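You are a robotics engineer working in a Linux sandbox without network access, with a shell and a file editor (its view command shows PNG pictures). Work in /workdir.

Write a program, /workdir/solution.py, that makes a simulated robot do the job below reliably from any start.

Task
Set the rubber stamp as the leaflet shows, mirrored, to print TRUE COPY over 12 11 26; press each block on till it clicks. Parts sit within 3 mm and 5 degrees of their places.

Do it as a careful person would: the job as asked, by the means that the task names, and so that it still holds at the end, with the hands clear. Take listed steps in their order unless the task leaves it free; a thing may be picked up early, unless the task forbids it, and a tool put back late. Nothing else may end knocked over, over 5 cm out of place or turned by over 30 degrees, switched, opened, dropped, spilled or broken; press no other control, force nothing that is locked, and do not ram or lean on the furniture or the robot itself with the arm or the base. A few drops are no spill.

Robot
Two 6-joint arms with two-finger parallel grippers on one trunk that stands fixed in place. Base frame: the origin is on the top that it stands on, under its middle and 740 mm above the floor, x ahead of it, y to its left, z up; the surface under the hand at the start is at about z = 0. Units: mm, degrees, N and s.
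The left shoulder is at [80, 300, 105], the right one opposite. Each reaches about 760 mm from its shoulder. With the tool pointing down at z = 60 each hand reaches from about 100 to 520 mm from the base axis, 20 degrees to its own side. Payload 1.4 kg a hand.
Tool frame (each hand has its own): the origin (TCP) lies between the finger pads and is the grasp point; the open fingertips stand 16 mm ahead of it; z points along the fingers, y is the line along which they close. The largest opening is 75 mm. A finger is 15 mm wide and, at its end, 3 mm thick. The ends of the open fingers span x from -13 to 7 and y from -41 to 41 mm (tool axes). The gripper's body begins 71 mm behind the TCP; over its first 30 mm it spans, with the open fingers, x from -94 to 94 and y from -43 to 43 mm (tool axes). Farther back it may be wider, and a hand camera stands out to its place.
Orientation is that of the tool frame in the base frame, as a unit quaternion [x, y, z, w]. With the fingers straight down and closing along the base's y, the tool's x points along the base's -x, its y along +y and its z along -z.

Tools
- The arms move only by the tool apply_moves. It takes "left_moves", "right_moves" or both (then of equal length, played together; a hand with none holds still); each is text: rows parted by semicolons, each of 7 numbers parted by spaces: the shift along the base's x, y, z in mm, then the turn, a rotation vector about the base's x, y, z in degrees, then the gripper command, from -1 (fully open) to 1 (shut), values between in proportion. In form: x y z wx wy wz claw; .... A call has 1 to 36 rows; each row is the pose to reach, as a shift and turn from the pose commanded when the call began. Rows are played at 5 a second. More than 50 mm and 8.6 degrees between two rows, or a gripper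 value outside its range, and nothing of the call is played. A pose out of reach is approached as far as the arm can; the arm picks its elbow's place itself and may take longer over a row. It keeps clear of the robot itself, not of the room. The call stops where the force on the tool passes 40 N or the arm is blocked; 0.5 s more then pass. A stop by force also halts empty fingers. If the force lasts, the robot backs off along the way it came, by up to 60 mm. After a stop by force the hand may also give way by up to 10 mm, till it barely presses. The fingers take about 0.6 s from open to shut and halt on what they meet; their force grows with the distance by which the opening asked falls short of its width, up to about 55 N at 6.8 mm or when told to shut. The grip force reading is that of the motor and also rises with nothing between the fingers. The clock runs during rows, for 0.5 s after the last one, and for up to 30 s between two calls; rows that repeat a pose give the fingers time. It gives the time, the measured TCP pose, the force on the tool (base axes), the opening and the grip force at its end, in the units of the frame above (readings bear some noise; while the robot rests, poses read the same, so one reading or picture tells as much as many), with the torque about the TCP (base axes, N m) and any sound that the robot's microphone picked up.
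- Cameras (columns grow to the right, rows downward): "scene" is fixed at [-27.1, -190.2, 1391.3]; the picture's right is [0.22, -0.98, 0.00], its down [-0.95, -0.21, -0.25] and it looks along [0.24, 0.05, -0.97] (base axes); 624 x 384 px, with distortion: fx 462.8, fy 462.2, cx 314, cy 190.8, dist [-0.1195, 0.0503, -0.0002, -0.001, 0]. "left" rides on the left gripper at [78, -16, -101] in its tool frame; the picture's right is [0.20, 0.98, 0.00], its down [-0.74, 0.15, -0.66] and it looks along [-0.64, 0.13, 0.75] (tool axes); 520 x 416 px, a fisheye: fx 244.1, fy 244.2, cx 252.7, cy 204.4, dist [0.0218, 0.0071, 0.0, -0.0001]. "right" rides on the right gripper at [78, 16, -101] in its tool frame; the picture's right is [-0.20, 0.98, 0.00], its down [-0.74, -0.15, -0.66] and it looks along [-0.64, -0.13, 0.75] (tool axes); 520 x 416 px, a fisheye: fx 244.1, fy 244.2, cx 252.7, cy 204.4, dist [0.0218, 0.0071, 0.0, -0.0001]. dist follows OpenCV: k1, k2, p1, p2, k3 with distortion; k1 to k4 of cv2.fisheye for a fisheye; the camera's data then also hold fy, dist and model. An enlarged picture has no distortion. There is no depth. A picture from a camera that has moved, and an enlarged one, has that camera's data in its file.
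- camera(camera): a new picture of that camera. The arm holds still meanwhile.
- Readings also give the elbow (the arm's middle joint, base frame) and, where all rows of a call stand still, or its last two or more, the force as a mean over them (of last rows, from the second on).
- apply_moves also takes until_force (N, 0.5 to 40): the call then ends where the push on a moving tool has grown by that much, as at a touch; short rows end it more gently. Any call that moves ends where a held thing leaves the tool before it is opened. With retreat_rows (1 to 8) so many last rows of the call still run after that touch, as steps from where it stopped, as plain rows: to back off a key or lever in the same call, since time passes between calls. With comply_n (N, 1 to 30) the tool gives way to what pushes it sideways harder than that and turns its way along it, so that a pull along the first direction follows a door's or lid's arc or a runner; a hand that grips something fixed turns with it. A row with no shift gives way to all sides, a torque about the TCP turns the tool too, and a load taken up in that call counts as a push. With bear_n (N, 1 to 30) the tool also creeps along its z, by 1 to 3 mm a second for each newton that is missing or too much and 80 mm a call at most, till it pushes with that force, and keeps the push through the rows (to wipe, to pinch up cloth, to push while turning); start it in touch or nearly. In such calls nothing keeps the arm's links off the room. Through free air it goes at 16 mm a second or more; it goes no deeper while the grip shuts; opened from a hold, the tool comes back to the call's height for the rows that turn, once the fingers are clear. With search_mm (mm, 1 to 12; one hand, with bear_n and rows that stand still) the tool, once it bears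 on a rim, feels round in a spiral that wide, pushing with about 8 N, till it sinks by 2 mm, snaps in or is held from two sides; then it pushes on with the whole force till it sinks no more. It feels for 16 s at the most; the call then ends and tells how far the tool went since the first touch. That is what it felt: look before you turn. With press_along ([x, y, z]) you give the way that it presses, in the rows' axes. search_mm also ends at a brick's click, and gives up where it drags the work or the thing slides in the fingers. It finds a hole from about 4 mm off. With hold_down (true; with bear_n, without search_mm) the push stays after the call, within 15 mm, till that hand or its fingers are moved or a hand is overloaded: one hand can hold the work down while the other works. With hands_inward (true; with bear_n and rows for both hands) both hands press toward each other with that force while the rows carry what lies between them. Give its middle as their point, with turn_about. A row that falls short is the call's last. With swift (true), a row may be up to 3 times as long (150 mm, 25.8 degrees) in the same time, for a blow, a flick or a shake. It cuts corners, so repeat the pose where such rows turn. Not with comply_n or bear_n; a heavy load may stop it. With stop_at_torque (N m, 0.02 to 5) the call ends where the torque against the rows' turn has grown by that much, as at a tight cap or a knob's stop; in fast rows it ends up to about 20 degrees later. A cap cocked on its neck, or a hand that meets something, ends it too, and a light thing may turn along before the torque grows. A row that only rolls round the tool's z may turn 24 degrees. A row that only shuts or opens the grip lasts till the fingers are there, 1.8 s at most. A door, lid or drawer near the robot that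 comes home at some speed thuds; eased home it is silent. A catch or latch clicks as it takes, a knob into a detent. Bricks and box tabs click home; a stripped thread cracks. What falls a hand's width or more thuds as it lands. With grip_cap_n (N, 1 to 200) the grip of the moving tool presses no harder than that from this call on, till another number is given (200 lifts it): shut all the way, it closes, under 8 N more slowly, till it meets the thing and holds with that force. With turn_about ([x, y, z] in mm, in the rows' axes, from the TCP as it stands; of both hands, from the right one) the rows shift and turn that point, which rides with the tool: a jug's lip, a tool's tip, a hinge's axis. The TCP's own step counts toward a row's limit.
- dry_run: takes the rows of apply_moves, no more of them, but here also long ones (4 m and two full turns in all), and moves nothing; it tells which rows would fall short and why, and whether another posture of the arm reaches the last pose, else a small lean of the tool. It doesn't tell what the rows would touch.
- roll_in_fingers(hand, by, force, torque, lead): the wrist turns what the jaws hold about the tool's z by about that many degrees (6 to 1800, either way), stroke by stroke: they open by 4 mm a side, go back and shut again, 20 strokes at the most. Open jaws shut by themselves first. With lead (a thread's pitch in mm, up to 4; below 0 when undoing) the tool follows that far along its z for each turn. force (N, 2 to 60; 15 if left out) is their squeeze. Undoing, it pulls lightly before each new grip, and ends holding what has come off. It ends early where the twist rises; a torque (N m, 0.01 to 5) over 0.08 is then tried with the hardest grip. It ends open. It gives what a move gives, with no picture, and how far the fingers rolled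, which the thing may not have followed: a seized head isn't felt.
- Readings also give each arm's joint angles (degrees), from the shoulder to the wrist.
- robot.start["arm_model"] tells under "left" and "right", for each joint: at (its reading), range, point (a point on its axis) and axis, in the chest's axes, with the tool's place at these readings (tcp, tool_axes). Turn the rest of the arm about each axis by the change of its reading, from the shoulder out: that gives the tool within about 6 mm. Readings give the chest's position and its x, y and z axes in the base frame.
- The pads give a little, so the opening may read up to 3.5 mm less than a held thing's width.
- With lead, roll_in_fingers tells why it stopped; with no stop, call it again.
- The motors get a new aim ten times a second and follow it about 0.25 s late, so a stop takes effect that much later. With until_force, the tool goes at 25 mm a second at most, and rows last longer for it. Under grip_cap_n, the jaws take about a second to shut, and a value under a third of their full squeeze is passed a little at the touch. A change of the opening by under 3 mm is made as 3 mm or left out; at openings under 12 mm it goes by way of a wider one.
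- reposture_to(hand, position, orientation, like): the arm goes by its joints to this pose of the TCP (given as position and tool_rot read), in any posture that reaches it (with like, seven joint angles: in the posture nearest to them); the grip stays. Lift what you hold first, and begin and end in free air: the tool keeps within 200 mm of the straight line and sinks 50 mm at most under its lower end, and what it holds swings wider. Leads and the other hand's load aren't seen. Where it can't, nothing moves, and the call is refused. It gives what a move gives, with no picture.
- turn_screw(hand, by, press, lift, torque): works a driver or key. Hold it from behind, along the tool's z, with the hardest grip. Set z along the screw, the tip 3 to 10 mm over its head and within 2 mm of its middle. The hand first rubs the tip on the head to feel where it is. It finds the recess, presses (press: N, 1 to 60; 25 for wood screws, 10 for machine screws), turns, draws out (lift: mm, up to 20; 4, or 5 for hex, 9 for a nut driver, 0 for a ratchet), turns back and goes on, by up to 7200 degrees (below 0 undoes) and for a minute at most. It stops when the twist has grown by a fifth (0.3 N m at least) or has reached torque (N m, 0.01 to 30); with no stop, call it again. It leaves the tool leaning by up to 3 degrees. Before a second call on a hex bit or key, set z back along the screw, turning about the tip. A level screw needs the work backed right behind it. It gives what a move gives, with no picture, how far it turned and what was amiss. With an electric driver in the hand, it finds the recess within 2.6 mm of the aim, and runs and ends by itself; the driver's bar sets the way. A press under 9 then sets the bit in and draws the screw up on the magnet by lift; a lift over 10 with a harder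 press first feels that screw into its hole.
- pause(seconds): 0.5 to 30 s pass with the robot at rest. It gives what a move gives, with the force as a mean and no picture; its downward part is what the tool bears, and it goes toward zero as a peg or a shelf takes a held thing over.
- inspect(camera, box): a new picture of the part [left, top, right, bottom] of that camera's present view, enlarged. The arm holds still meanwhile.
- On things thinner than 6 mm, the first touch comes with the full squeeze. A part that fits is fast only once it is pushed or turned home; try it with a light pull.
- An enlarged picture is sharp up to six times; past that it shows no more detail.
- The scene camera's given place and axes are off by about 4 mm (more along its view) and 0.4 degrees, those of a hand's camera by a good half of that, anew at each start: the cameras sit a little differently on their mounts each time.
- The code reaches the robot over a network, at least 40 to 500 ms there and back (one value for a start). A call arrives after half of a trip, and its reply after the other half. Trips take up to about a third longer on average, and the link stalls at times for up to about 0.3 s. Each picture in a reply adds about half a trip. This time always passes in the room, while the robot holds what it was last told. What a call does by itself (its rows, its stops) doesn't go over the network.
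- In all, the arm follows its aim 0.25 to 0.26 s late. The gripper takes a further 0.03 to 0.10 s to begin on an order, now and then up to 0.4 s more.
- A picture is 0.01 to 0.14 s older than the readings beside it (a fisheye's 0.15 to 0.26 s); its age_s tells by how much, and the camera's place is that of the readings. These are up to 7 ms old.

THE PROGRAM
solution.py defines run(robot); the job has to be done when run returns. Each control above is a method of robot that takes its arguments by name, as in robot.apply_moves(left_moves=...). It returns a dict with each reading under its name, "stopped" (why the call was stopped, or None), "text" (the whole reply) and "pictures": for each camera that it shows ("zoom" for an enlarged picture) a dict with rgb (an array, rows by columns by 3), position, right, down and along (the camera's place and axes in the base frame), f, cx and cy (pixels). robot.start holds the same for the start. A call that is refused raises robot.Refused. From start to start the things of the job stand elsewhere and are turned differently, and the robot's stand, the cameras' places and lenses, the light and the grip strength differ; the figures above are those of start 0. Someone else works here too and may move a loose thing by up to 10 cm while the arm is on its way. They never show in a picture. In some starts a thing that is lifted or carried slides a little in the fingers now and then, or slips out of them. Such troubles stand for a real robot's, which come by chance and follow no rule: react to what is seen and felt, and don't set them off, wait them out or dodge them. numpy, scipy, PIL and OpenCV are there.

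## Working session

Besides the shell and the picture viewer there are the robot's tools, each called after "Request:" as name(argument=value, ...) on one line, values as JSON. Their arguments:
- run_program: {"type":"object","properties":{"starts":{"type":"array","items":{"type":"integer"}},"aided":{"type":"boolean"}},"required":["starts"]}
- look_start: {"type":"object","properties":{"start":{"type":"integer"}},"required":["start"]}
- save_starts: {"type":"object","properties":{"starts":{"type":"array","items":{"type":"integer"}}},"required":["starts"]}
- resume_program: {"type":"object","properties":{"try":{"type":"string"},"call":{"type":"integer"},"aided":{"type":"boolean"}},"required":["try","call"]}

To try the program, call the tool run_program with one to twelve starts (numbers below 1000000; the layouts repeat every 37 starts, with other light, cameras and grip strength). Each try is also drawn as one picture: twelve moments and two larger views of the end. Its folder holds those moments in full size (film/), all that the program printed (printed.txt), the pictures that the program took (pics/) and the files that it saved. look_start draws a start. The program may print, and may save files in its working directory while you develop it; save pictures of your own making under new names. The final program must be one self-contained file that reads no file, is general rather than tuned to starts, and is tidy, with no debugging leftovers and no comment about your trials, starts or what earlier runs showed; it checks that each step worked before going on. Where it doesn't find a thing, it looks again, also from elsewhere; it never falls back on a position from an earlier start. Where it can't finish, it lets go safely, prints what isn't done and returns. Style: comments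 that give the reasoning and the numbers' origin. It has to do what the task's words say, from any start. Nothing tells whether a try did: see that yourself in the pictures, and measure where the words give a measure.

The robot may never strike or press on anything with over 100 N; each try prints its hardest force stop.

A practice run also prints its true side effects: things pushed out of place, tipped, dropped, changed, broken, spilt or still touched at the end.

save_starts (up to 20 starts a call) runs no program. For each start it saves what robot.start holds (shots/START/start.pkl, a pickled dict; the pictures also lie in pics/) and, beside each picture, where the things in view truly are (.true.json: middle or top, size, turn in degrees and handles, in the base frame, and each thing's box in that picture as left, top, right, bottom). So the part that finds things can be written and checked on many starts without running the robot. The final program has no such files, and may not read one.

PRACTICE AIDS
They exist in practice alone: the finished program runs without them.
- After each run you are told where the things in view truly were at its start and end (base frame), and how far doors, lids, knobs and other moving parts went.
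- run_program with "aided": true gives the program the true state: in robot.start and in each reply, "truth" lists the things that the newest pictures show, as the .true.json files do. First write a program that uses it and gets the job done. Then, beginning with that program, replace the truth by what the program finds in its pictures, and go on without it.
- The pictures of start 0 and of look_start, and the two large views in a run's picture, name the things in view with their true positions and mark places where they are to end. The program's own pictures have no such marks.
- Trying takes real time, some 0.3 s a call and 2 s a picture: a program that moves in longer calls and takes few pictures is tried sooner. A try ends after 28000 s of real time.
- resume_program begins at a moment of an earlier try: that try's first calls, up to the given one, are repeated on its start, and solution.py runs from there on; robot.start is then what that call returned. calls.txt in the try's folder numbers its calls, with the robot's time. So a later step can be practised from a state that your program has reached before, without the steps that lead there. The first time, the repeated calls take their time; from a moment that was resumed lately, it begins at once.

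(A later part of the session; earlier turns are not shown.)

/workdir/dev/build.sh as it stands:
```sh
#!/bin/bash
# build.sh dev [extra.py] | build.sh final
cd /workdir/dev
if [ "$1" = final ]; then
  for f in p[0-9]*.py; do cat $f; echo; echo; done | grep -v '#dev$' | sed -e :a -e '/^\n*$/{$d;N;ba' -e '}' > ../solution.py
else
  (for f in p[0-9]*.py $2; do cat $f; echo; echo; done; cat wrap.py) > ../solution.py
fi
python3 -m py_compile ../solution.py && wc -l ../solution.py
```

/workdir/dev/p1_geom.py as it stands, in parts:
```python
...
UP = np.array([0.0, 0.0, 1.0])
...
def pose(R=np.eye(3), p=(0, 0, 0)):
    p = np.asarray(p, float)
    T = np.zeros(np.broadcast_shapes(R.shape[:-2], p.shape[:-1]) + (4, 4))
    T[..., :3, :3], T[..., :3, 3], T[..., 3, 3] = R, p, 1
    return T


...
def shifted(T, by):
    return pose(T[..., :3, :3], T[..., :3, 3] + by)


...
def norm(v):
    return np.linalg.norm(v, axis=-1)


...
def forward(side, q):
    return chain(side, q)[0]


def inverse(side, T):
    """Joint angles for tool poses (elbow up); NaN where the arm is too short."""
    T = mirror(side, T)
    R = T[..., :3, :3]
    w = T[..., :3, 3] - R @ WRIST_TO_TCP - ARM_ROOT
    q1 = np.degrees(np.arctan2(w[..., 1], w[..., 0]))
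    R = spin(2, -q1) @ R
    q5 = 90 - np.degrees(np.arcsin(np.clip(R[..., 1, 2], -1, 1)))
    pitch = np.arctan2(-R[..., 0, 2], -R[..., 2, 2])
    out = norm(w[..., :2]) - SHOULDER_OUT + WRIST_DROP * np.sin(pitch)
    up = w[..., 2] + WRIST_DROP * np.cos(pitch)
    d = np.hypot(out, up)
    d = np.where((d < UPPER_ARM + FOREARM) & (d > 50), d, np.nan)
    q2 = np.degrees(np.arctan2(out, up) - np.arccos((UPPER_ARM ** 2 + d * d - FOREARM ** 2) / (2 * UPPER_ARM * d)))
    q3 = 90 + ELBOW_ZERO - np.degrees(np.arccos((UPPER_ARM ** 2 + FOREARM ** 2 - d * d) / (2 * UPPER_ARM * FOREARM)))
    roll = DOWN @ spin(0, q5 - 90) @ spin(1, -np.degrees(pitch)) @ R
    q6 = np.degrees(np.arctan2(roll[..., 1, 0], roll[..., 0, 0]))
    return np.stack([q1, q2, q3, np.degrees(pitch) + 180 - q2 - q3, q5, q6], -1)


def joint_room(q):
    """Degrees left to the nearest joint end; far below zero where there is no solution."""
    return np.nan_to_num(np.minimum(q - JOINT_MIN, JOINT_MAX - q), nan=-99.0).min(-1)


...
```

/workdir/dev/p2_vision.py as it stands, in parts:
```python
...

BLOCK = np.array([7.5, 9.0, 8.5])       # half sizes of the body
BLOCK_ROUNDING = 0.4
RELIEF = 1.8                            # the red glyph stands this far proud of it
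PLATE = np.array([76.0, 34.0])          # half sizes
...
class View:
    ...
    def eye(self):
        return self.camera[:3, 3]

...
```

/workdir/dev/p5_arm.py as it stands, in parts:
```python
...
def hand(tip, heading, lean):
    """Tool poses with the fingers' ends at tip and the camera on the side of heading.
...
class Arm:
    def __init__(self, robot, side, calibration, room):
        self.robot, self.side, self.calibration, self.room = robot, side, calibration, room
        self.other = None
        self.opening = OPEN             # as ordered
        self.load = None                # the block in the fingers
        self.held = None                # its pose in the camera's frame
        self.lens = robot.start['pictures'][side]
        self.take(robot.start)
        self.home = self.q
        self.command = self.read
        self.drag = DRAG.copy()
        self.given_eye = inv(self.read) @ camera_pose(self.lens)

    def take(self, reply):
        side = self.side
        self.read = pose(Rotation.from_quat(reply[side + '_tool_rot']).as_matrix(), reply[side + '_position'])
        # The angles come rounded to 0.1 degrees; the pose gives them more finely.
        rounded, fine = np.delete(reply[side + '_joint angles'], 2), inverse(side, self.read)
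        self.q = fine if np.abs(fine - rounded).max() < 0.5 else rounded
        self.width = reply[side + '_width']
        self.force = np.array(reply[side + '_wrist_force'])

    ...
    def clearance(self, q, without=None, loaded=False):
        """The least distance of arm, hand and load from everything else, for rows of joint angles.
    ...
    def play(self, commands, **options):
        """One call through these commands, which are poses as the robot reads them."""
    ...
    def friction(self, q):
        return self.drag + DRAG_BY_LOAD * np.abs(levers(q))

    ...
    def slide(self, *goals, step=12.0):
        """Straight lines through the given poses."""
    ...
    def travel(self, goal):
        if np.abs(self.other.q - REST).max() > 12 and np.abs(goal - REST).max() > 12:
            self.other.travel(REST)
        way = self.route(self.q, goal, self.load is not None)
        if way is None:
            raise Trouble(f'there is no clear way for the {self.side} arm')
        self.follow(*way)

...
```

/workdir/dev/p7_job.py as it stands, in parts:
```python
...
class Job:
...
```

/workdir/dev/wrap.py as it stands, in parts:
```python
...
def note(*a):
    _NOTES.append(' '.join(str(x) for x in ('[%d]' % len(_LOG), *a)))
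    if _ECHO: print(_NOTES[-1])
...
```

```bash
cd /workdir/dev; cat dv.py dbg.py obs.py replay.py kin.py; ls /workdir /workdir/runs; grep -v " play \| miss \| learn " /workdir/runs/012_start22/notes.txt | cut -c1-220 | head -150
```

```text
import pickle,glob,json,time,sys,os
for _f in sorted(glob.glob('/workdir/dev/p[0-9]*.py')): exec(compile(open(_f).read(),_f,'exec'))
np.set_printoptions(precision=2,suppress=True,linewidth=200)
def sheet(ims,path='/tmp/m.png',cols=6,size=300):
    ims=[cv2.resize(np.clip(i,0,255).astype(np.uint8),(size,int(size*i.shape[0]/i.shape[1])),interpolation=cv2.INTER_AREA) for i in ims]
    h=max(i.shape[0] for i in ims);ims=[np.vstack([i,np.zeros((h-i.shape[0],size,3),np.uint8)]) for i in ims]
    while len(ims)%cols: ims.append(ims[0]*0)
    cv2.imwrite(path,np.vstack([np.hstack(ims[k:k+cols]) for k in range(0,len(ims),cols)])[...,::-1])
def dots(im,uv,col=(255,0,255),r=1):
    for u in uv:
        if abs(u).max()<5000: cv2.circle(im,(int(round(u[0]*16)),int(round(u[1]*16))),int(r*16),col,-1,cv2.LINE_AA,4)
    return im
def note(*a): print(*a)
def mkview(c):
    p=dict(c['pic']); p['rgb']=cv2.imdecode(np.frombuffer(p['rgb'],np.uint8),1); v=View(p,c['view']['camera']); v.covered=c['view']['covered']; v.raw=p['rgb']; return v
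def wire(im,v,T,col,half=None):
    half=BLOCK if half is None else half
    P=v.pixels(place(T,CORNERS*half))
    for i in range(8):
        for j in range(i):
            if np.abs(CORNERS[i]-CORNERS[j]).sum()==2: cv2.line(im,tuple(int(x) for x in P[i]*16),tuple(int(x) for x in P[j]*16),col,1,cv2.LINE_AA,4)
def crop(im,v,at,mm=20,size=300):
    c=v.pixels(at); h=mm*v.scale(at); M=np.array([[size/2/h,0,size/2-c[0]*size/2/h],[0,size/2/h,size/2-c[1]*size/2/h]]); return cv2.warpAffine(im,M,(size,size),flags=cv2.INTER_AREA)
def label(im,t): cv2.putText(im,t,(3,14),0,0.5,(255,255,0),1,cv2.LINE_AA); return im
def rim(im,v):
    e=v.covered.astype(np.uint8); im[cv2.dilate(e,np.ones((3,3)))>e]=(0,120,255)
"""capture(run): replays run's own solution.py, returns [(k, kind, view, T0, fitT, extra)]"""
import pickle,glob,sys,numpy as np,cv2
sys.path.insert(0,'/workdir/dev')
from replay import Replay,Done
def capture(run,stop=10**9):
    g={'__name__':'x'}; exec(compile(open(glob.glob(f'/workdir/runs/{run}/solution.py')[0]).read(),'sol','exec'),g)
    g['note']=lambda *a:None; out=[]; R=Replay(run+'/../'+run,stop)
    J=g['Job']; fa=J.find_again
    def pack(view): return dict(view.__dict__)
    def find_again(self,view,T,sigma,boxes=()):
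        f=fa(self,view,T,sigma,boxes); arm=min(self.arms,key=lambda a:np.linalg.norm(a.T[:3,3]-view.eye))
        out.append(dict(k=R.k,kind='held' if arm.load else 'block',view=dict(camera=view.camera,covered=view.covered,in_eye=view.in_eye),pic=R.log[R.k-1][2]['pictures']['zoom'],T0=T,T=f and f.T,tool=arm.T,width=arm.width,side=arm.side,boxes=list(boxes),mount=self.room.mount,filled=set(self.room.filled))); return f
    J.find_again=find_again
    try: g['_run'](R)
    except Done: pass
    return out
if __name__=='__main__':
    for run in sys.argv[1:]: pickle.dump(capture(run),open(f'/tmp/cap_{run}.pkl','wb'))
"""All zoom views of a run with their readings: views(run) -> list of (k, side, arm with readings, picture)."""
exec(open('dv.py').read())
from replay import *
def note(*a): pass
NAMES={'one':'1','two':'2','six':'6'}
def truth(st):
    things={}
    for c in ('scene','left','right'):
        for t in json.load(open(f'../shots/{st}/pics/000_{c}.true.json'))['things']: things[t['name'],tuple(t['centre'])]=t
    blocks=[]
    for t in things.values():
        c=t['centre']
        if t['name']=='stamp mount': mount=flat(c[0],c[1],t['yaw'],82)
        elif 'block' in t['name']:
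            blocks.append(pose(spin(2,t['yaw']+180)@spin(1,-90),(c[0],c[1],7.5))@pose(p=(0,0,-0.9)))
    return mount,blocks
class One:
    def __init__(s,start): s.start=start
    def inspect(s,**kw): return s.reply
def views(run):
    R=Replay(run); one=One(R.start); job=Job(one); arms={a.side:a for a in job.arms}
    for k,(n,kw,r) in enumerate(R.log):
        if 'left_position' in r:
            for a in job.arms: a.take(r)
        if n=='inspect' and kw['camera']!='scene':
            one.reply=unpack(r); yield k,job,arms[kw['camera']],kw['box']
"""python3 replay.py RUN [file]: runs solution.py against the recorded replies. Also importable: load(run)."""
import pickle,sys,glob,numpy as np,cv2
class Done(BaseException): pass
class Replay:
    replay=True
    class Refused(Exception): pass
    def __init__(s,run,stop=10**9):
        s.start,s.log=pickle.load(open(glob.glob(f'/workdir/runs/{run}*/log.pkl')[0],'rb')); s.k=0; s.stop=stop
    def __getattr__(s,name):
        def call(**kw):
            if s.k>=min(len(s.log),s.stop): raise Done()
            n,k,r=s.log[s.k]; s.k+=1
            if n!=name or set(k)!=set(kw): print('REPLAY DIVERGES at',s.k,n,name); raise Done()
            return unpack(r)
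        return call
def unpack(r):
    r=dict(r)
    if r.get('pictures'): r['pictures']={c:dict(p,rgb=cv2.imdecode(np.frombuffer(p['rgb'],np.uint8),1)) for c,p in r['pictures'].items()}
    return r
if __name__=='__main__':
    exec(compile(open('/workdir/solution.py').read(),'solution.py','exec'))
    try: run(Replay(sys.argv[1],int(sys.argv[2]) if len(sys.argv)>2 else 10**9))
    except Done: pass
exec(open('dv.py').read())
quiet=True
def note(*a):
    if not quiet: print(*a)
class Fake: pass
NAMES={'one':'1','two':'2','six':'6'}
def setup(st):
    f=Fake(); f.start=pickle.load(open(f'../shots/{st}/start.pkl','rb')); job=Job(f)
    things={}
    for c in ('scene','left','right'):
        for t in json.load(open(f'../shots/{st}/pics/000_{c}.true.json'))['things']: things[t['name'],tuple(t['centre'])]=t
    for t in things.values():
        c=t['centre']
        if t['name']=='stamp mount': job.room.mount=flat(c[0],c[1],t['yaw'],82)
        elif t['name']=='leaflet': job.room.leaflet=flat(c[0],c[1],t['yaw'])
        elif 'block' in t['name']:
            b=Block(c); b.T=pose(spin(2,t['yaw']+180)@spin(1,-90),(c[0],c[1],7.5)); b.known=True
            w=t['name'].split()[1]; b.true=NAMES.get(w,w.upper()); job.room.blocks.append(b)
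    job.bare[:]=(job.room.distance(CELLS+[0,0,30])>5)&(CELLS[:,0]<700)
    for a in job.arms: a.q=REST.copy()
    return job
def go(arm,T,loaded=False,without=None):
    q=arm.inverse(T); arm.other.q=REST.copy(); arm.load=loaded or None
    w=arm.route(arm.q,q,loaded); arm.load=None
    if w is None: raise Trouble('noway '+arm.side+str(arm.q.round())+str(q.round()))
    arm.q=q
def sim(st):
    job=setup(st); room=job.room; n=0; fails=[]; t=time.time()
    for index,(g,*_) in enumerate(PLACES):
        final=setting_grips(job.arms,room.mount,index)
        if not final: fails.append(('nofinal',index)); continue
        for it in range(40):
            c=[b for b in room.blocks if b.glyph==g] or sorted([b for b in room.blocks if b.glyph is None and b.failures<1],key=lambda b:b.at[1])
            if not c: fails.append(('none',g)); break
            b=c[0]
            try:
                if b.glyph==g:
                    u=usable(final,b)
                    if u:
                        go(u[0].arm,shifted(b.T@u[0].T,HOVER*UP)); room.blocks.remove(b)
                        go(u[0].arm,shifted(room.mount@seat(index)@u[0].T,40*UP),True); room.filled.add(index); break
                p=plan_carry(job.arms,b,job.spots(b),final)
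                if p is None:
                    fails.append(('noplan',b.true,b.at.round().tolist(),round(yaw_of(b.T@pose(spin(1,90)))+180)%360,b.upright)); b.failures+=1
                    if b.glyph: break
                    continue
                go(p[0].arm,shifted(b.T@p[0].T,HOVER*UP)); room.blocks.remove(b)
                go(p[0].arm,shifted(p[1]@p[0].T,HOVER*UP),True)
                b.T=p[2]; room.blocks.append(b); n+=1
                if b.upright: b.glyph=b.true
            except Trouble as e:
                fails.append((str(e),b.at.round().tolist())); b.failures+=1
                for a in job.arms: a.q=REST.copy()
                if b.glyph: break
        else: fails.append(('loop',g))
    print(st,'set',len(room.filled),'carries',n,'t',round(time.time()-t),fails,flush=True)
if __name__=='__main__':
    for st in sys.argv[1:]: sim(int(st))
/workdir:
__pycache__
dev
dev_bak1
mont.py
pics
runs
shots
solution.py
start0

/workdir/runs:
002_start0
003_start0
005_start0
006_start0
006_start2
007_start0
008_start10
008_start12
008_start14
008_start18
008_start21
008_start3
008_start5
008_start8
009_start0
010_start0
011_start0
011_start22
011_start3
011_start9
012_start0
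012_start22
012_start3
012_start9
[6] mount [290.67 -60.    82.  ] -92.0 0.3307166
[6] leaflet [ 616.48 -173.49    0.  ] -89.33333333333333 0.5576359448761946
[9] calib right [  70.99   -6.24  105.04   72.75  111.85 -110.54] 0.71 0.33
[12] calib right [ 20.82  -5.22 106.2   71.7   68.19 112.83] 0.53 0.16
[14] calib right [45.95 11.03 78.69 81.41 96.47 30.67] 0.96 0.2
[16] calib right [ 32.64   7.37  84.87  81.24  67.25 -71.94] 0.76 0.09
[18] calib right [ 42.71  11.    78.36  81.82  83.27 -32.75] 0.82 0.11
[18] calibrated right [-0.02  0.43 -0.15 -2.23  0.07  1.03  0.68  0.23  0.9   0.5  -1.02 -0.99 -0.76  0.22  0.08  0.16] [297.58 -60.51 -91.24]
[22] calib left [  76.05   20.56   74.39   78.5   112.46 -105.12] 0.7 0.28
[24] calib left [ 61.24  17.25  72.05  69.55 101.5   29.26] 0.98 0.23
[26] calib left [37.61 24.28 69.63 79.76 67.34 97.91] 0.58 0.19
[29] calib left [ 49.93  22.92  63.86  75.8   71.54 -52.94] 0.87 0.11
[31] calib left [ 54.67  14.81  75.37  64.54  82.78 -19.08] 0.96 0.11
[33] calib left [ 65.39  21.62  65.33  74.47 109.22  47.36] 0.95 0.17
[33] calibrated left [-0.46  0.11  0.13  1.95 -1.59  0.02  0.41  0.33  0.83  0.65 -1.38  1.6   1.61  0.26  0.13  0.17] [297.85 -61.69 -91.83]
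[35] leaflet [ 625.81 -178.82    0.  ] -87.1111111111111 0.6343870870443931
[35]    new block [381.43  56.26   8.  ]
[35]    new block [409.73 -28.36   8.  ]
[35]    new block [ 451.31 -109.31    8.  ]
[35]    new block [ 343.89 -375.54    8.  ]
[35] survey left [80. -8. 75. 82. 90. 90.] 101.0 missing 10
[37]    new block [ 140.18 -245.75    8.  ]
[37]    new block [ 282.56 -337.83    8.  ]
[37]    new block [113.89  18.84   8.  ]
[37]    new block [157.3 -51.1   8. ]
[37]    new block [163.06  73.13   8.  ]
[37]    new block [278.18 122.01   8.  ]
[37]    new block [275.31 196.14   8.  ]
[37]    new block [336.73 259.7    8.  ]
[37] survey left [40. -8. 75. 82. 90. 90.] 37.0 missing 2
[39]    new block [332.6  199.35   8.  ]
[39] survey right [-20.  -8.  75.  82.  90.  90.] 29.4 missing 1
[42]    new block [ 164.21 -400.05    8.  ]
[44] look right [ 164.97 -399.42    8.01] up [ 1. -0.  0.] 0.89 0.06
[44]    put 0.07 right lean 43 room 4.1 to [ 200.   -450.     10.23] up [ 0.27 -0.    0.96]
[46]    again 9 0.8 0.04 [ 0.03  0.61 -7.35  0.98 -1.61 -1.02] [0.27 0.12 0.62 0.71 0.39 0.57]
[46] TROUBLE a block is no longer as it was seen
[48]    new block [ 383.92 -347.45    8.  ]
[48]    block gone [ 343.3  -378.37    8.  ] None
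[50] look right [ 384.2  -347.02    6.69] up [ 1. -0.  0.] 1.0 0.03
[50]    put 0.12 right lean -28 room 2.7 to [ 384.2  -347.02   10.7 ] up [ 0.37 -0.    0.93]
[52]    again 1 0.93 0.05 [-0.11  1.05  0.3  -0.21 -1.42  0.45] [0.96 0.11 0.14 0.47 0.67 0.65]
[56]    gripped [ 0.78 -0.54  0.96 -0.34  0.01  0.1 ]
[59]    again 9 0.77 0.02 [-0.13 -2.83  0.38 -0.14  4.02  0.5 ] [1.98 2.   0.52 1.61 3.91 3.97]
[65] look right [ 374.65 -346.31    7.58] up [0.01 0.   1.  ] 0.91 0.06
[65] glyph C 1 0.971 ('O', 1) 0.862
[67] look right [ 283.6  -331.37    7.66] up [1. 0. 0.] 0.99 0.03
[67]    put 0.07 right lean -32 room 3.7 to [ 283.6  -331.37   10.22] up [0.27 0.   0.96]
[69]    again 1 1.0 0.02 [ 1.43 -1.38 -0.94  0.33 -1.29 -1.89] [1.02 0.37 0.35 0.57 2.88 2.82]
[72]    gripped [ 0.2  -0.75  0.26 -0.29  0.36 -0.32]
[75]    again 1 0.89 0.02 [-1.05  2.73 -0.44 -0.35 -0.86  0.94] [0.86 1.75 0.14 0.76 1.01 3.78]
[81] look right [ 279.8  -327.22    8.31] up [0.   0.01 1.  ] 0.89 0.04
[81] glyph 1 1 0.951 ('T', -1) 0.82
[83] look right [ 140.97 -242.24    8.92] up [ 1.   -0.    0.01] 1.0 0.05
[83]    put 0.14 right lean -32 room 5.0 to [ 250.   -225.     10.22] up [ 0.27 -0.    0.96]
[85]    again 1 1.0 0.05 [-0.02  0.77 -0.1  -0.44  0.17 -4.26] [0.81 0.36 0.35 0.5  2.84 2.68]
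[88]    gripped [ 0.42 -0.08  1.1   0.31  0.52  0.17]
[91]    again 1 1.0 0.03 [ 0.49 -0.    0.08  0.09  0.18 -0.2 ] [0.89 2.   0.48 0.81 3.81 3.84]
[97] look right [ 244.04 -230.04    7.82] up [-0.  0.  1.] 0.93 0.09
[97] glyph 1 -1 0.958 ('T', 1) 0.848
[99] look right [ 452.32 -113.08    7.58] up [ 1.    0.01 -0.01] 0.92 0.04
[99]    put 0.09 right lean 43 room 3.7 to [ 425.   -125.     10.31] up [0.29 0.   0.96]
[101]    again 3 0.92 0.09 [ 0.11 -1.14 -5.22  1.95 -0.75 -0.83] [0.32 0.14 0.67 0.62 0.41 0.54]
[106]    gripped [ 1.76  0.89 -0.51 -0.57  0.72  0.07]
[110]    again 1 1.0 0.02 [ 0.17  0.17 -1.84 -2.16 10.62  0.22] [0.56 0.14 1.01 1.41 3.72 0.77]
[116] look right [ 425.03 -129.12    6.98] up [0. 0. 1.] 0.97 0.04
[116] glyph 2 -1 0.951 ('6', 1) 0.685
[118] look right [159.36 -49.29   8.5 ] up [1.   0.   0.01] 0.86 0.07
[118]    put 0.1 left lean 43 room 4.6 to [ 175.   -100.     10.19] up [0.27 0.   0.96]
[121]    again 9 0.8 0.09 [-0.75 -0.73 -4.06 -2.37 -1.78  1.42] [0.33 0.13 0.66 0.7  0.43 0.58]
[126]    gripped [-0.13 -0.93 -0.    0.35 -0.16 -0.28]
[129]    again 3 0.98 0.06 [ 2.45 -0.    2.8   2.07  1.08  0.23] [0.16 0.16 0.77 2.03 0.48 0.86]
[137] look right [173.97 -95.07   7.73] up [-0.    0.02  1.  ] 0.93 0.05
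[137] glyph U -1 0.986 ('O', 1) 0.813
[139] look right [412.56 -32.83   7.42] up [1.   0.01 0.  ] 0.92 0.06
[139]    put 1.1 right lean 0 room 2.9 to [412.56 -32.83   7.58] up [1.   0.01 0.  ]
[141]    again 1 0.97 0.07 [-4.5  -0.13  1.81  0.11  4.28 -1.07] [0.79 0.15 0.34 0.7  0.46 0.95]
[146]    gripped [ 0.6   4.02 -3.04 -1.01 -0.19  0.31]
[149]    again 5 0.93 0.05 [ 6.21 -4.23 -2.99 -0.8   4.94  0.52] [0.65 0.22 0.35 1.6  0.49 2.75]
[155] look right [410.48 -36.62   3.47] up [1.   0.06 0.07] 0.82 0.1
[155]    put 1.23 right lean 12 room 3.2 to [410.48 -36.62   8.57] up [1.   0.06 0.07]
[158]    again 9 0.46 0.04 [-6.82 -1.79  0.05 -1.76 11.44  5.77] [1.65 0.43 2.37 1.7  0.84 1.42]
[158] TROUBLE a block is no longer as it was seen
[160] look right [115.1   21.09   8.03] up [ 1.   -0.01 -0.01] 1.0 0.04
[160]    put 0.13 right lean -32 room 3.3 to [200.    25.    10.32] up [ 0.29 -0.    0.96]
[162]    again 1 1.0 0.02 [ 0.38  2.52  0.35 -0.82 -0.2  -3.46] [2.96 0.47 0.48 0.71 2.9  2.89]
[166]    gripped [ 1.87 -1.18 -1.13  0.01  0.   -0.2 ]
[169]    again 2 1.0 0.02 [ 0.78  1.17 -0.32  0.09  0.83  1.61] [1.6  2.   0.19 1.19 1.38 3.91]
[176] look left [197.32  19.25   7.49] up [-0.  0.  1.] 0.9 0.08
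[176] glyph E -1 0.96 ('6', -1) 0.768
[178] look left [381.23  55.02   6.77] up [1. 0. 0.] 0.89 0.06
[178]    put 1.12 left lean 0 room 2.3 to [400.    50.     7.53] up [1. 0. 0.]
[180]    again 1 1.0 0.02 [-0.45 -1.02  0.26 -0.16 -0.66 -0.15] [1.19 0.27 0.72 0.69 0.88 0.98]
[185]    gripped [-4.67 -3.53 -2.83  0.66 -0.77 -0.47]
[188]    again 7 0.91 0.04 [ 3.72 -2.84 -3.12  0.94 -0.3   0.92] [0.78 0.23 0.6  1.98 0.79 2.31]
[194] look left [397.47  53.76   7.42] up [ 1.   -0.01 -0.01] 0.94 0.06
[194]    put 0.14 left lean -32 room 3.5 to [375.   100.    10.28] up [ 0.28 -0.    0.96]
[197]    again 1 0.91 0.05 [ 0.73 -1.31 -2.16  0.14 -0.76 -0.88] [0.79 0.1  0.11 0.49 0.96 0.62]
[202]    gripped [ 0.09 -0.55 -0.52  0.24  0.11  0.39]
[205]    again 1 1.0 0.02 [-0.9  -0.62  0.26 -0.53 -0.36  0.11] [0.83 0.75 0.19 0.73 1.47 3.63]
[211] look left [368.84  97.62   6.8 ] up [-0.01 -0.    1.  ] 0.98 0.08
[211] glyph T -1 0.974 ('1', 1) 0.858
[214]    again 1 0.99 0.03 [-2.49  1.29  3.98 -0.22  1.66 -0.14] [0.73 0.15 0.83 0.59 0.56 0.6 ]
[219]    gripped [-0.32 -0.83  1.62  0.36 -0.19 -0.05]
[222]    mount 1 0.84 0.1 [ 0.86  0.2   0.33 -0.5  -0.64 -0.15] [0.26 0.05 0.18 0.13 0.09 0.06]
[222]    again 1 0.97 0.05 [-0.67  0.96  0.36  0.01 -1.44 -0.94] [1.11 0.21 0.9  1.61 1.07 2.01]
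[222]    off 0 [-0.91 -0.57 37.22  0.44  0.22 -1.03]
[224]    mount 3 0.85 0.12 [-1.16 -0.06 -0.08  0.17 -0.31 -0.11] [0.62 0.08 0.31 0.16 0.18 0.11]
[224]    again 1 1.0 0.02 [ 0.14 -0.17  0.02 -0.02 -0.31  0.85] [1.09 0.21 0.87 1.48 1.03 1.79]
[224]    off 1 [ 2.41 -0.13 11.6  -0.57  0.34  0.54]
[226]    mount 9 0.77 0.12 [-8.22 -2.65 -3.02  0.75  0.92 -0.26] [0.94 0.16 0.52 0.39 0.2  0.09]
[226]    again 1 1.0 0.01 [-0.1  -0.11 -0.4   0.09 -0.55 -0.04] [1.1  0.21 0.87 1.46 1.05 1.79]
[226]    off 2 [ 7.9   3.24 14.04 -0.29 -1.67 -0.23]
[228]    mount 1 0.82 0.12 [-0.59 -1.57  0.71 -0.27 -0.16  0.25] [0.3  0.05 0.15 0.11 0.08 0.06]
[228]    again 1 1.0 0.05 [ 0.18 -0.13  0.05  0.5   0.78  0.6 ] [1.08 0.22 0.88 1.51 1.05 1.81]
[228]    off 3 [-8.7  -4.47  7.51  1.3   2.82  0.53]
[230]    mount 9 0.79 0.13 [-0.12  0.41  0.19  0.09 -0.49 -0.13] [0.45 0.06 0.21 0.2  0.14 0.09]
[230]    again 1 1.0 0.01 [-0.39  0.13  0.36 -0.69 -0.64 -0.52] [1.09 0.21 0.87 1.58 1.04 2.01]
[230]    off 4 [ 3.47 -0.41  9.55 -0.62 -0.29 -0.53]
[232]    mount 9 0.78 0.12 [-1.5  -1.05  0.04 -0.29  0.01  0.1 ] [0.56 0.08 0.28 0.19 0.15 0.09]
[232]    again 9 0.79 0.04 [ 0.18  0.16 -1.23  0.7  -3.32 -0.11] [1.17 0.24 0.85 1.56 1.29 1.73]
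[232]    off 5 [ 2.33  1.34 10.67  1.54 -3.28 -0.58]
[234]    mount 9 0.74 0.11 [ 0.67  0.36  0.81 -0.14 -0.06 -0.16] [0.49 0.06 0.22 0.12 0.11 0.08]
[234]    again 1 1.0 0.04 [-0.27 -0.37  1.13 -0.82  3.35  0.51] [1.09 0.22 0.87 1.6  1.05 2.04]
[234]    off 6 [-3.2  -1.54  9.58 -0.98  4.1   0.43]
[236]    pressed [-1.42 -0.3  -9.86] : [81.1, -288.0, 369.1]
right joints allow a turn about the tool's z of: [190.0, -60.0]
the right tool went since the first touch: [-1.1, -0.5, -1.3]

[237]    mount 9 0.74 0.11 [ 0.11 -1.25  0.49 -0.13 -0.02  0.11] [0.48 0.05 0.19 0.19 0.14 0.08]
[237]    again 1 1.0 0.01 [ 0.48  0.6   0.06 -1.24 -1.17  0.09] [1.08 0.22 0.82 1.43 1.07 1.85]
[237]    off end [-0.03  0.02  1.57  0.06  0.33 -0.9 ]
[240]    mount 1 0.84 0.12 [ 0.92 -0.89  0.77 -0.02 -0.24  0.03] [0.29 0.04 0.17 0.13 0.09 0.06]
[240]    again 1 0.98 0.04 [-0.22 -0.02  1.31  0.34 -0.3  -1.2 ] [0.27 0.06 0.27 0.4  0.47 0.42]
[240] SET 0 [-0.22 -0.02  1.31  0.34 -0.3  -1.2 ]
[243] look left [163.53  73.71   7.55] up [1.   0.   0.01] 0.97 0.06
[243]    put 0.13 left lean 38 room 3.7 to [175.   100.    10.67] up [0.37 0.   0.93]
[245]    again 9 0.84 0.08 [-0.77  1.85 -2.61 -0.89 -1.33  1.14] [0.36 0.13 0.6  0.7  0.43 0.56]
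[248]    gripped [-0.33 -0.33  0.75  0.21 -0.57  0.17]
[251]    again 1 1.0 0.02 [ 0.99  0.73 -0.54  2.05  1.03 -1.35] [0.22 0.41 0.75 3.54 0.47 1.31]
[257] look left [174.71  98.11   7.8 ] up [-0. -0.  1.] 0.98 0.07
[257] glyph 6 -1 0.954 ('C', -1) 0.724
[259] look left [282.47 121.32   7.04] up [ 1.   -0.01  0.03] 0.94 0.05
[259]    put 0.09 left lean 43 room 3.2 to [250.   100.    10.08] up [ 0.24 -0.    0.97]
[261]    again 1 0.87 0.08 [ 0.43  0.73 -2.38 -2.07 -3.3   0.73] [0.33 0.14 0.63 0.63 0.41 0.54]
[265]    gripped [-0.5  -0.29 -0.3   0.02 -0.25 -0.16]
[268]    again 1 1.0 0.02 [ 0.33  1.28 -0.02  1.78  8.68 -1.31] [0.56 0.49 0.98 3.78 3.73 0.83]
[274] look left [247.54  96.3    7.61] up [-0.    0.01  1.  ] 0.93 0.07
[274] glyph R -1 0.973 ('P', -1) 0.888
[277]    again 7 0.97 0.05 [-2.97  1.44  0.72 -0.55  0.46  0.74] [0.41 0.11 0.59 0.5  0.4  0.51]
```

View /workdir/start0/pics/000_scene.png

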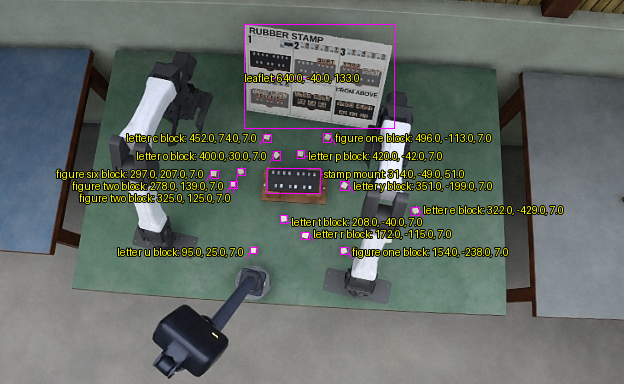

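```bash
cd /workdir/dev; python3 - <<'EOF'
import re
s=open('p2_vision.py').read()
s=s.replace("BLOCK = np.array([7.5, 9.0, 8.5])","BLOCK = np.array([7.3, 9.1, 8.6])").replace("BLOCK_ROUNDING = 0.4\n","BLOCK_ROUNDING = 0.45\n")
open('p2_vision.py','w').write(s)
s=open('p5_arm.py').read()
old=s[s.index("        self.read = pose(Rotation.from_quat"):s.index("        self.width = reply[side + '_width']")]
new='''        self.read = pose(Rotation.from_quat(reply[side + '_tool_rot']).as_matrix(), reply[side + '_position'])
        # The angles come rounded to 0.1 degrees, worth 0.7 mm at the hand; its position refines them.
        q = np.delete(reply[side + '_joint angles'], 2)
        J = jacobian(side, q)
        self.q = q + J.T @ np.linalg.solve(J @ J.T + 4 * np.eye(3), (self.read - forward(side, q))[:3, 3])
'''
s=s.replace(old,new)
s=s.replace("        self.command = self.read\n        self.drag","        self.command = forward(side, self.q)\n        self.drag")
s=s.replace("            self.command = self.read\n        return reply","            self.command = forward(self.side, self.q)\n        return reply")
open('p5_arm.py','w').write(s)
s=open('p1_geom.py').read()
s=s.replace('''def inverse(side, T):''','''def jacobian(side, q):
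    """The tool's shift for one degree of each joint (3 x 6)."""
    return (forward(side, q + 0.01 * np.eye(6)) - forward(side, q))[:, :3, 3].T / 0.01


def inverse(side, T):''')
open('p1_geom.py','w').write(s)
EOF
cat > exp_fr.py <<'EOF'
def run(robot):
    job=Job(robot); rng=np.random.default_rng(1)
    arm=job.arms[0]
    def report(tag,goal): note('RES',tag,round(norm((arm.T-goal)[:3,3]),2),(arm.T-goal)[:3,3],'dq',arm.q-arm.inverse(goal),'lead',arm.lead)
    def send(qs): arm.play(forward(arm.side,np.array(qs)))
    for trial in range(18):
        while True:
            goal=hand(np.array([rng.uniform(250,430),rng.uniform(-420,-230),90.]),rng.uniform(-100,100),rng.choice([0,0,40,-30]))
            if min(arm.joint_room(arm.inverse(goal)),arm.joint_room(arm.inverse(shifted(goal,32*UP))))>8 and arm.clearance(arm.inverse(goal)[None])[0]>30: break
        arm.travel(arm.inverse(shifted(goal,32*UP)))
        arm.slide(shifted(goal,20*UP),goal,step=10); mode=trial%3
        report(f'{mode} ff',goal); g=arm.inverse(goal)
        if mode==0:
            for k in range(3):
                m=g-arm.q; f=arm.friction(g); lead=arm.lead
                lead=np.where(np.abs(m)>0.04,np.sign(m)*np.maximum(lead*np.sign(m),0.5*f),lead)
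                send([g+lead]*2); report(f'{mode} top{k}',goal)
        elif mode==1:
            for k in range(3):
                send([g+arm.lead]*2); report(f'{mode} int{k}',goal)
        else:
            f=arm.friction(g); s=np.sign(g-arm.q)
            rows=[]
            for k,a in enumerate(np.linspace(1.15,0.3,7)): rows+= [g+s*a*f*(-1)**k]*2
            send(rows+[g,g]); report(f'{mode} dither',goal)
            for k in range(2):
                m=g-arm.q; f=arm.friction(g); lead=arm.lead
                lead=np.where(np.abs(m)>0.04,np.sign(m)*np.maximum(lead*np.sign(m),0.5*f),lead)
                send([g+lead]*2); report(f'{mode} top{k}',goal)
EOF
./build.sh dev exp_fr.py
```

```text
1768 ../solution.py
```

Request:
run_program(starts=[0,3])

```text
start 0: the program ran to its end; ended at 223 s after 101 calls; force stops 0; side effects: none; picture: runs/013_start0/film.png
truly, at the start (base frame, mm): letter t block middle [208.0, -40.0, 7.0], turned 112.0 degrees; letter r block middle [172.0, -115.0, 7.0], turned 178.0 degrees; letter u block middle [95.0, 25.0, 7.0], turned -85.0 degrees; letter e block middle [322.0, -429.0, 7.0], turned -53.0 degrees; letter c block middle [452.0, 74.0, 7.0], turned 176.0 degrees; letter o block middle [400.0, 30.0, 7.0], turned -119.0 degrees; letter p block middle [420.0, -42.0, 7.0], turned -179.0 degrees; letter y block middle [351.0, -199.0, 7.0], turned -111.0 degrees; figure one block middle [215.0, -364.0, 7.0], turned 7.0 degrees; figure two block middle [278.0, 139.0, 7.0], turned -166.0 degrees; figure one block middle [154.0, -238.0, 7.0], turned 32.0 degrees; figure one block middle [496.0, -113.0, 7.0], turned 75.0 degrees; figure two block middle [325.0, 125.0, 7.0], turned -55.0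 degrees; figure six block middle [297.0, 207.0, 7.0], turned -173.0 degrees; stamp mount middle [314.0, -49.0, 51.0], turned -81.0 degrees; leaflet middle [640.0, -40.0, 133.0], turned -87.0 degrees
truly, at the end (base frame, mm): letter t block middle [208.0, -40.0, 7.0], turned 112.0 degrees; letter r block middle [172.0, -115.0, 7.0], turned 178.0 degrees; letter u block middle [95.0, 25.0, 7.0], turned -85.0 degrees; letter e block middle [322.0, -429.0, 7.0], turned -53.0 degrees; letter c block middle [452.0, 74.0, 7.0], turned 176.0 degrees; letter o block middle [400.0, 30.0, 7.0], turned -119.0 degrees; letter p block middle [420.0, -42.0, 7.0], turned -179.0 degrees; figure one block middle [215.0, -364.0, 7.0], turned 7.0 degrees; figure two block middle [278.0, 139.0, 7.0], turned -166.0 degrees; figure one block middle [154.0, -238.0, 7.0], turned 32.0 degrees; figure one block middle [496.0, -113.0, 7.0], turned 75.0 degrees; figure two block middle [325.0, 125.0, 7.0], turned -55.0 degrees; figure six block middle [297.0, 207.0, 7.0], turned -173.0 degrees; stamp mount middle [314.0, -49.0, 51.0], turned -81.0 degrees
calls 101 real s 201 cpu 3

start 3: the program ran to its end; ended at 226 s after 101 calls; force stops 0; side effects: none; picture: runs/013_start3/film.png
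truly, at the start (base frame, mm): letter t block middle [197.0, -175.0, 7.0], turned -149.0 degrees; letter r block middle [433.0, 195.0, 7.0], turned -36.0 degrees; letter u block middle [386.0, 416.0, 7.0], turned -30.0 degrees; letter e block middle [442.0, -168.0, 7.0], turned -163.0 degrees; letter c block middle [413.0, 115.0, 7.0], turned -41.0 degrees; letter o block middle [177.0, 377.0, 7.0], turned 127.0 degrees; letter p block middle [437.0, 64.0, 7.0], turned -154.0 degrees; letter y block middle [480.0, 480.0, 7.0], turned 150.0 degrees; figure one block middle [240.0, 281.0, 7.0], turned 135.0 degrees; figure two block middle [175.0, 151.0, 7.0], turned -22.0 degrees; figure one block middle [348.0, 328.0, 7.0], turned 49.0 degrees; figure one block middle [342.0, -228.0, 7.0], turned 131.0 degrees; figure two block middle [219.0, 110.0, 7.0], turned 83.0 degrees; figure six block middle [326.0, 481.0, 7.0], turned -128.0 degrees; stamp mount middle [326.0, 134.0, 51.0], turned -97.0 degrees; leaflet middle [619.0, 104.0, 133.0], turned -104.0 degrees
truly, at the end (base frame, mm): letter r block middle [433.0, 195.0, 7.0], turned -36.0 degrees; letter u block middle [386.0, 416.0, 7.0], turned -30.0 degrees; letter e block middle [442.0, -168.0, 7.0], turned -163.0 degrees; letter c block middle [413.0, 115.0, 7.0], turned -41.0 degrees; letter o block middle [177.0, 377.0, 7.0], turned 127.0 degrees; letter p block middle [437.0, 64.0, 7.0], turned -154.0 degrees; letter y block middle [480.0, 480.0, 7.0], turned 150.0 degrees; figure one block middle [240.0, 281.0, 7.0], turned 135.0 degrees; figure two block middle [175.0, 151.0, 7.0], turned -22.0 degrees; figure one block middle [348.0, 328.0, 7.0], turned 49.0 degrees; figure two block middle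 [219.0, 110.0, 7.0], turned 83.0 degrees; figure six block middle [326.0, 481.0, 7.0], turned -128.0 degrees; stamp mount middle [326.0, 134.0, 51.0], turned -97.0 degrees
calls 101 real s 202 cpu 4
```

```bash
cd /workdir/runs; grep -h RES 013_start0/notes.txt | cut -c1-150 | head -40; python3 - <<'EOF'
import re,collections,numpy as np
d=collections.defaultdict(list)
for r in ('013_start0','013_start3'):
    for l in open(f'/workdir/runs/{r}/notes.txt'):
        m=re.match(r'\[\d+\] RES (\d \w+) ([\d.]+)',l)
        if m: d[m[1]].append(float(m[2]))
for k,v in d.items(): print(k,np.round(np.median(v),2),np.round(np.max(v),2),v)
EOF
```

```text
[3] RES 0 ff 0.83 [-0.42  0.42  0.59] dq [ 0.21  0.01 -0.04  0.17  0.19  0.23] lead [ 0.18  0.66  0.68 -0.64  0.44  0.03]
[4] RES 0 top0 2.19 [-0.18 -0.56 -2.11] dq [-0.06  0.31  0.2  -0.18  0.03  0.12] lead [-0.09  0.35  0.48 -0.45 -0.27 -0.32]
[5] RES 0 top1 1.58 [-0.43  0.22 -1.5 ] dq [ 0.1   0.22  0.14 -0.06 -0.01 -0.07] lead [ 0.05 -0.56 -0.44  0.28 -0.26 -0.24]
[6] RES 0 top2 1.5 [-0.47 -0.57 -1.3 ] dq [-0.03  0.23  0.11  0.02  0.01  0.12] lead [-0.11 -0.79 -0.55  0.26 -0.28  0.08]
[9] RES 1 ff 0.55 [ 0.39  0.08 -0.38] dq [ 0.03  0.23 -0.07  0.12 -0.05  0.51] lead [ 0.22  0.37  0.65 -0.57 -0.28  0.25]
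[10] RES 1 int0 2.28 [-0.09  1.56 -1.67] dq [ 0.25  0.24  0.26 -0.07 -0.05  0.51] lead [-0.03  0.14  0.4  -0.5  -0.23 -0.26]
[11] RES 1 int1 1.9 [-0.8   0.79 -1.53] dq [ 0.    0.19  0.27 -0.01 -0.03  0.09] lead [-0.03 -0.05  0.13 -0.49 -0.2  -0.35]
[12] RES 1 int2 1.67 [-0.5   0.77 -1.39] dq [ 0.02  0.22  0.22 -0.11 -0.11 -0.31] lead [-0.05 -0.28 -0.09 -0.39 -0.08 -0.05]
[14] RES 2 ff 1.63 [-0.22  1.38 -0.83] dq [0.3  0.09 0.01 0.2  0.22 0.53] lead [ 0.13  0.55  0.57 -0.67  0.25  0.24]
[15] RES 2 dither 0.25 [-0.08  0.15  0.18] dq [-0.03  0.11 -0.09  0.18 -0.11 -0.06] lead [ 0.03 -0.11  0.09 -0.18  0.11  0.06]
[16] RES 2 top0 0.95 [-0.15  0.87 -0.34] dq [ 0.13 -0.01  0.1  -0.01  0.    0.04] lead [-0.1  -0.31  0.2  -0.24  0.23  0.22]
[17] RES 2 top1 0.34 [ 0.26  0.08 -0.2 ] dq [ 0.02  0.03  0.05 -0.11 -0.07  0.04] lead [-0.14 -0.34 -0.34 -0.13  0.3   0.18]
[20] RES 0 ff 0.6 [-0.15  0.58  0.07] dq [ 0.08 -0.29  0.23 -0.16 -0.06 -0.28] lead [ 0.22  0.67  0.36 -0.32  0.59 -0.23]
[21] RES 0 top0 2.47 [-0.86 -0.96 -2.11] dq [-0.15  0.34  0.19 -0.02  0.1   0.  ] lead [ 0.03  0.34 -0.47  0.24  0.49  0.25]
[22] RES 0 top1 2.21 [-0.99  0.39 -1.93] dq [ 0.07  0.31  0.15  0.06 -0.05  0.22] lead [ 0.05 -0.61 -0.61  0.19 -0.18  0.03]
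[23] RES 0 top2 1.52 [ 0.86 -0.66  1.07] dq [-0.17 -0.09 -0.15 -0.04  0.01 -0.18] lead [ 0.05 -0.52 -0.46 -0.19  0.23 -0.07]
[26] RES 1 ff 1.15 [-0.96 -0.48 -0.4 ] dq [-0.15 -0.21  0.25 -0.12  0.1  -0.2 ] lead [-0.22  0.68  0.3  -0.34  0.37 -0.27]
[27] RES 1 int0 1.23 [-0.84  0.14 -0.89] dq [ 0.01 -0.1   0.26 -0.12  0.12 -0.2 ] lead [-0.24  0.78  0.04 -0.22  0.25 -0.07]
[28] RES 1 int1 2.37 [-1.1   0.09 -2.1 ] dq [-0.04  0.19  0.29 -0.08  0.09 -0.1 ] lead [-0.19  0.59 -0.25 -0.14  0.15  0.03]
[29] RES 1 int2 2.27 [-0.31 -0.52 -2.19] dq [-0.12  0.3   0.24 -0.24  0.05 -0.09] lead [-0.07  0.3  -0.49  0.1   0.11  0.12]
[31] RES 2 ff 1.11 [-0.83 -0.31 -0.67] dq [-0.13 -0.17  0.36 -0.26 -0.03 -0.22] lead [-0.03  0.82  0.16 -0.27 -0.4  -0.25]
[32] RES 2 dither 2.33 [-1.56  0.4  -1.68] dq [-0.05  0.22  0.08  0.36 -0.02 -0.12] lead [ 0.05 -0.22 -0.08 -0.36  0.02  0.12]
[33] RES 2 top0 2.08 [-1.27  0.48 -1.58] dq [-0.02  0.21  0.09  0.26 -0.04 -0.12] lead [ 0.14 -0.54 -0.32 -0.62  0.06  0.36]
[34] RES 2 top1 1.43 [ 1.3  -0.1   0.59] dq [ 0.06 -0.11  0.07 -0.44 -0.04  0.28] lead [ 0.08 -0.43 -0.38 -0.19  0.1   0.08]
[36] RES 0 ff 2.22 [1.36 0.97 1.46] dq [ 0.17  0.16 -0.52  0.21 -0.04 -0.01] lead [ 0.02  0.26  0.96 -0.66  0.51  0.14]
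[37] RES 0 top0 1.3 [-0.9   0.09 -0.93] dq [0.05 0.08 0.11 0.12 0.08 0.19] lead [-0.17 -0.39  0.85 -0.79  0.43 -0.05]
[38] RES 0 top1 1.34 [ 1.15  0.27 -0.62] dq [-0.02  0.08  0.08 -0.31 -0.14  0.2 ] lead [-0.15 -0.47 -0.34 -0.47 -0.09 -0.42]
[39] RES 0 top2 0.95 [ 0.46 -0.12 -0.82] dq [-0.04  0.09  0.09 -0.21 -0.03 -0.01] lead [-0.11 -0.56 -0.43  0.45  0.26 -0.41]
[42] RES 1 ff 0.41 [ 0.25 -0.09 -0.31] dq [-0.07  0.02  0.04 -0.14 -0.03 -0.04] lead [ 0.14  0.46  0.46 -0.35  0.51  0.17]
[43] RES 1 int0 0.41 [ 0.25 -0.09 -0.31] dq [-0.07  0.02  0.04 -0.14 -0.03 -0.04] lead [ 0.2   0.43  0.41 -0.21  0.54  0.21]
[44] RES 1 int1 0.33 [ 0.17 -0.03 -0.28] dq [-0.02  0.05  0.03 -0.08  0.   -0.05] lead [ 0.23  0.38  0.39 -0.13  0.53  0.25]
[45] RES 1 int2 0.33 [ 0.17 -0.03 -0.28] dq [-0.02  0.05  0.03 -0.08  0.   -0.05] lead [ 0.25  0.33  0.36 -0.05  0.53  0.3 ]
[47] RES 2 ff 0.5 [-0.12 -0.05 -0.48] dq [ 0.08 -0.08  0.25 -0.24  0.14 -0.  ] lead [-0.42  0.59  0.29 -0.25 -0.6  -0.23]
[48] RES 2 dither 1.11 [-0.94  0.28 -0.51] dq [0.14 0.1  0.08 0.2  0.01 0.11] lead [-0.14 -0.1  -0.08 -0.2  -0.01 -0.11]
[49] RES 2 top0 0.85 [-0.65  0.2  -0.52] dq [0.11 0.09 0.08 0.11 0.02 0.11] lead [-0.25 -0.35 -0.33 -0.33 -0.03 -0.3 ]
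[50] RES 2 top1 0.85 [-0.65  0.2  -0.52] dq [0.11 0.09 0.08 0.11 0.02 0.11] lead [-0.36 -0.44 -0.41 -0.44 -0.05 -0.41]
[53] RES 0 ff 0.63 [-0.36  0.   -0.51] dq [-0.14  0.2  -0.03  0.17 -0.16  0.13] lead [-0.38  0.33  0.55 -0.64 -0.43 -0.46]
[54] RES 0 top0 0.97 [ 0.52  0.55 -0.6 ] dq [ 0.03  0.21 -0.02 -0.12 -0.2  -0.27] lead [ 0.13 -0.48  0.57 -0.52  0.45 -0.19]
[55] RES 0 top1 0.63 [ 0.14 -0.3  -0.54] dq [-0.03  0.18 -0.05 -0.02  0.03 -0.17] lead [ 0.16 -0.66  0.61  0.27  0.42  0.33]
[56] RES 0 top2 0.66 [-0.18 -0.12 -0.63] dq [ 0.09  0.19 -0.06  0.16  0.22  0.44] lead [ 0.07 -0.84  0.67  0.11  0.2  -0.1 ]
0 ff 1.18 3.7 [0.83, 0.6, 2.22, 0.63, 0.61, 1.07, 2.01, 1.28, 3.11, 1.09, 1.92, 3.7]
0 top0 1.49 4.1 [2.19, 2.47, 1.3, 0.97, 0.7, 0.44, 2.97, 1.16, 4.1, 1.68, 1.2, 3.86]
0 top1 1.78 3.4 [1.58, 2.21, 1.34, 0.63, 1.0, 3.4, 2.16, 0.49, 0.53, 2.07, 2.82, 1.98]
0 top2 1.01 2.73 [1.5, 1.52, 0.95, 0.66, 0.71, 2.14, 1.03, 0.78, 0.7, 1.74, 2.73, 0.99]
1 ff 1.25 2.47 [0.55, 1.15, 0.41, 1.38, 0.96, 1.02, 2.47, 0.95, 1.75, 1.34, 1.96, 1.38]
1 int0 1.72 3.48 [2.28, 1.23, 0.41, 1.21, 2.51, 1.38, 3.48, 1.32, 2.35, 2.86, 2.06, 1.22]
1 int1 1.7 2.64 [1.9, 2.37, 0.33, 1.21, 2.61, 1.37, 1.51, 1.19, 2.42, 2.64, 1.97, 1.13]
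1 int2 1.7 2.48 [1.67, 2.27, 0.33, 1.05, 2.22, 1.8, 0.97, 1.12, 1.74, 2.48, 1.94, 1.21]
2 ff 1.3 3.82 [1.63, 1.11, 0.5, 1.47, 1.12, 1.12, 2.88, 0.8, 2.12, 2.64, 3.82, 1.11]
2 dither 1.38 2.33 [0.25, 2.33, 1.11, 1.06, 1.03, 1.5, 1.38, 2.14, 1.09, 1.62, 1.39, 1.55]
2 top0 1.16 2.14 [0.95, 2.08, 0.85, 0.96, 1.64, 0.66, 1.7, 2.14, 0.86, 1.56, 1.12, 1.2]
2 top1 0.89 1.49 [0.34, 1.43, 0.85, 0.68, 0.93, 0.78, 1.49, 1.17, 0.53, 0.51, 1.46, 1.11]
```

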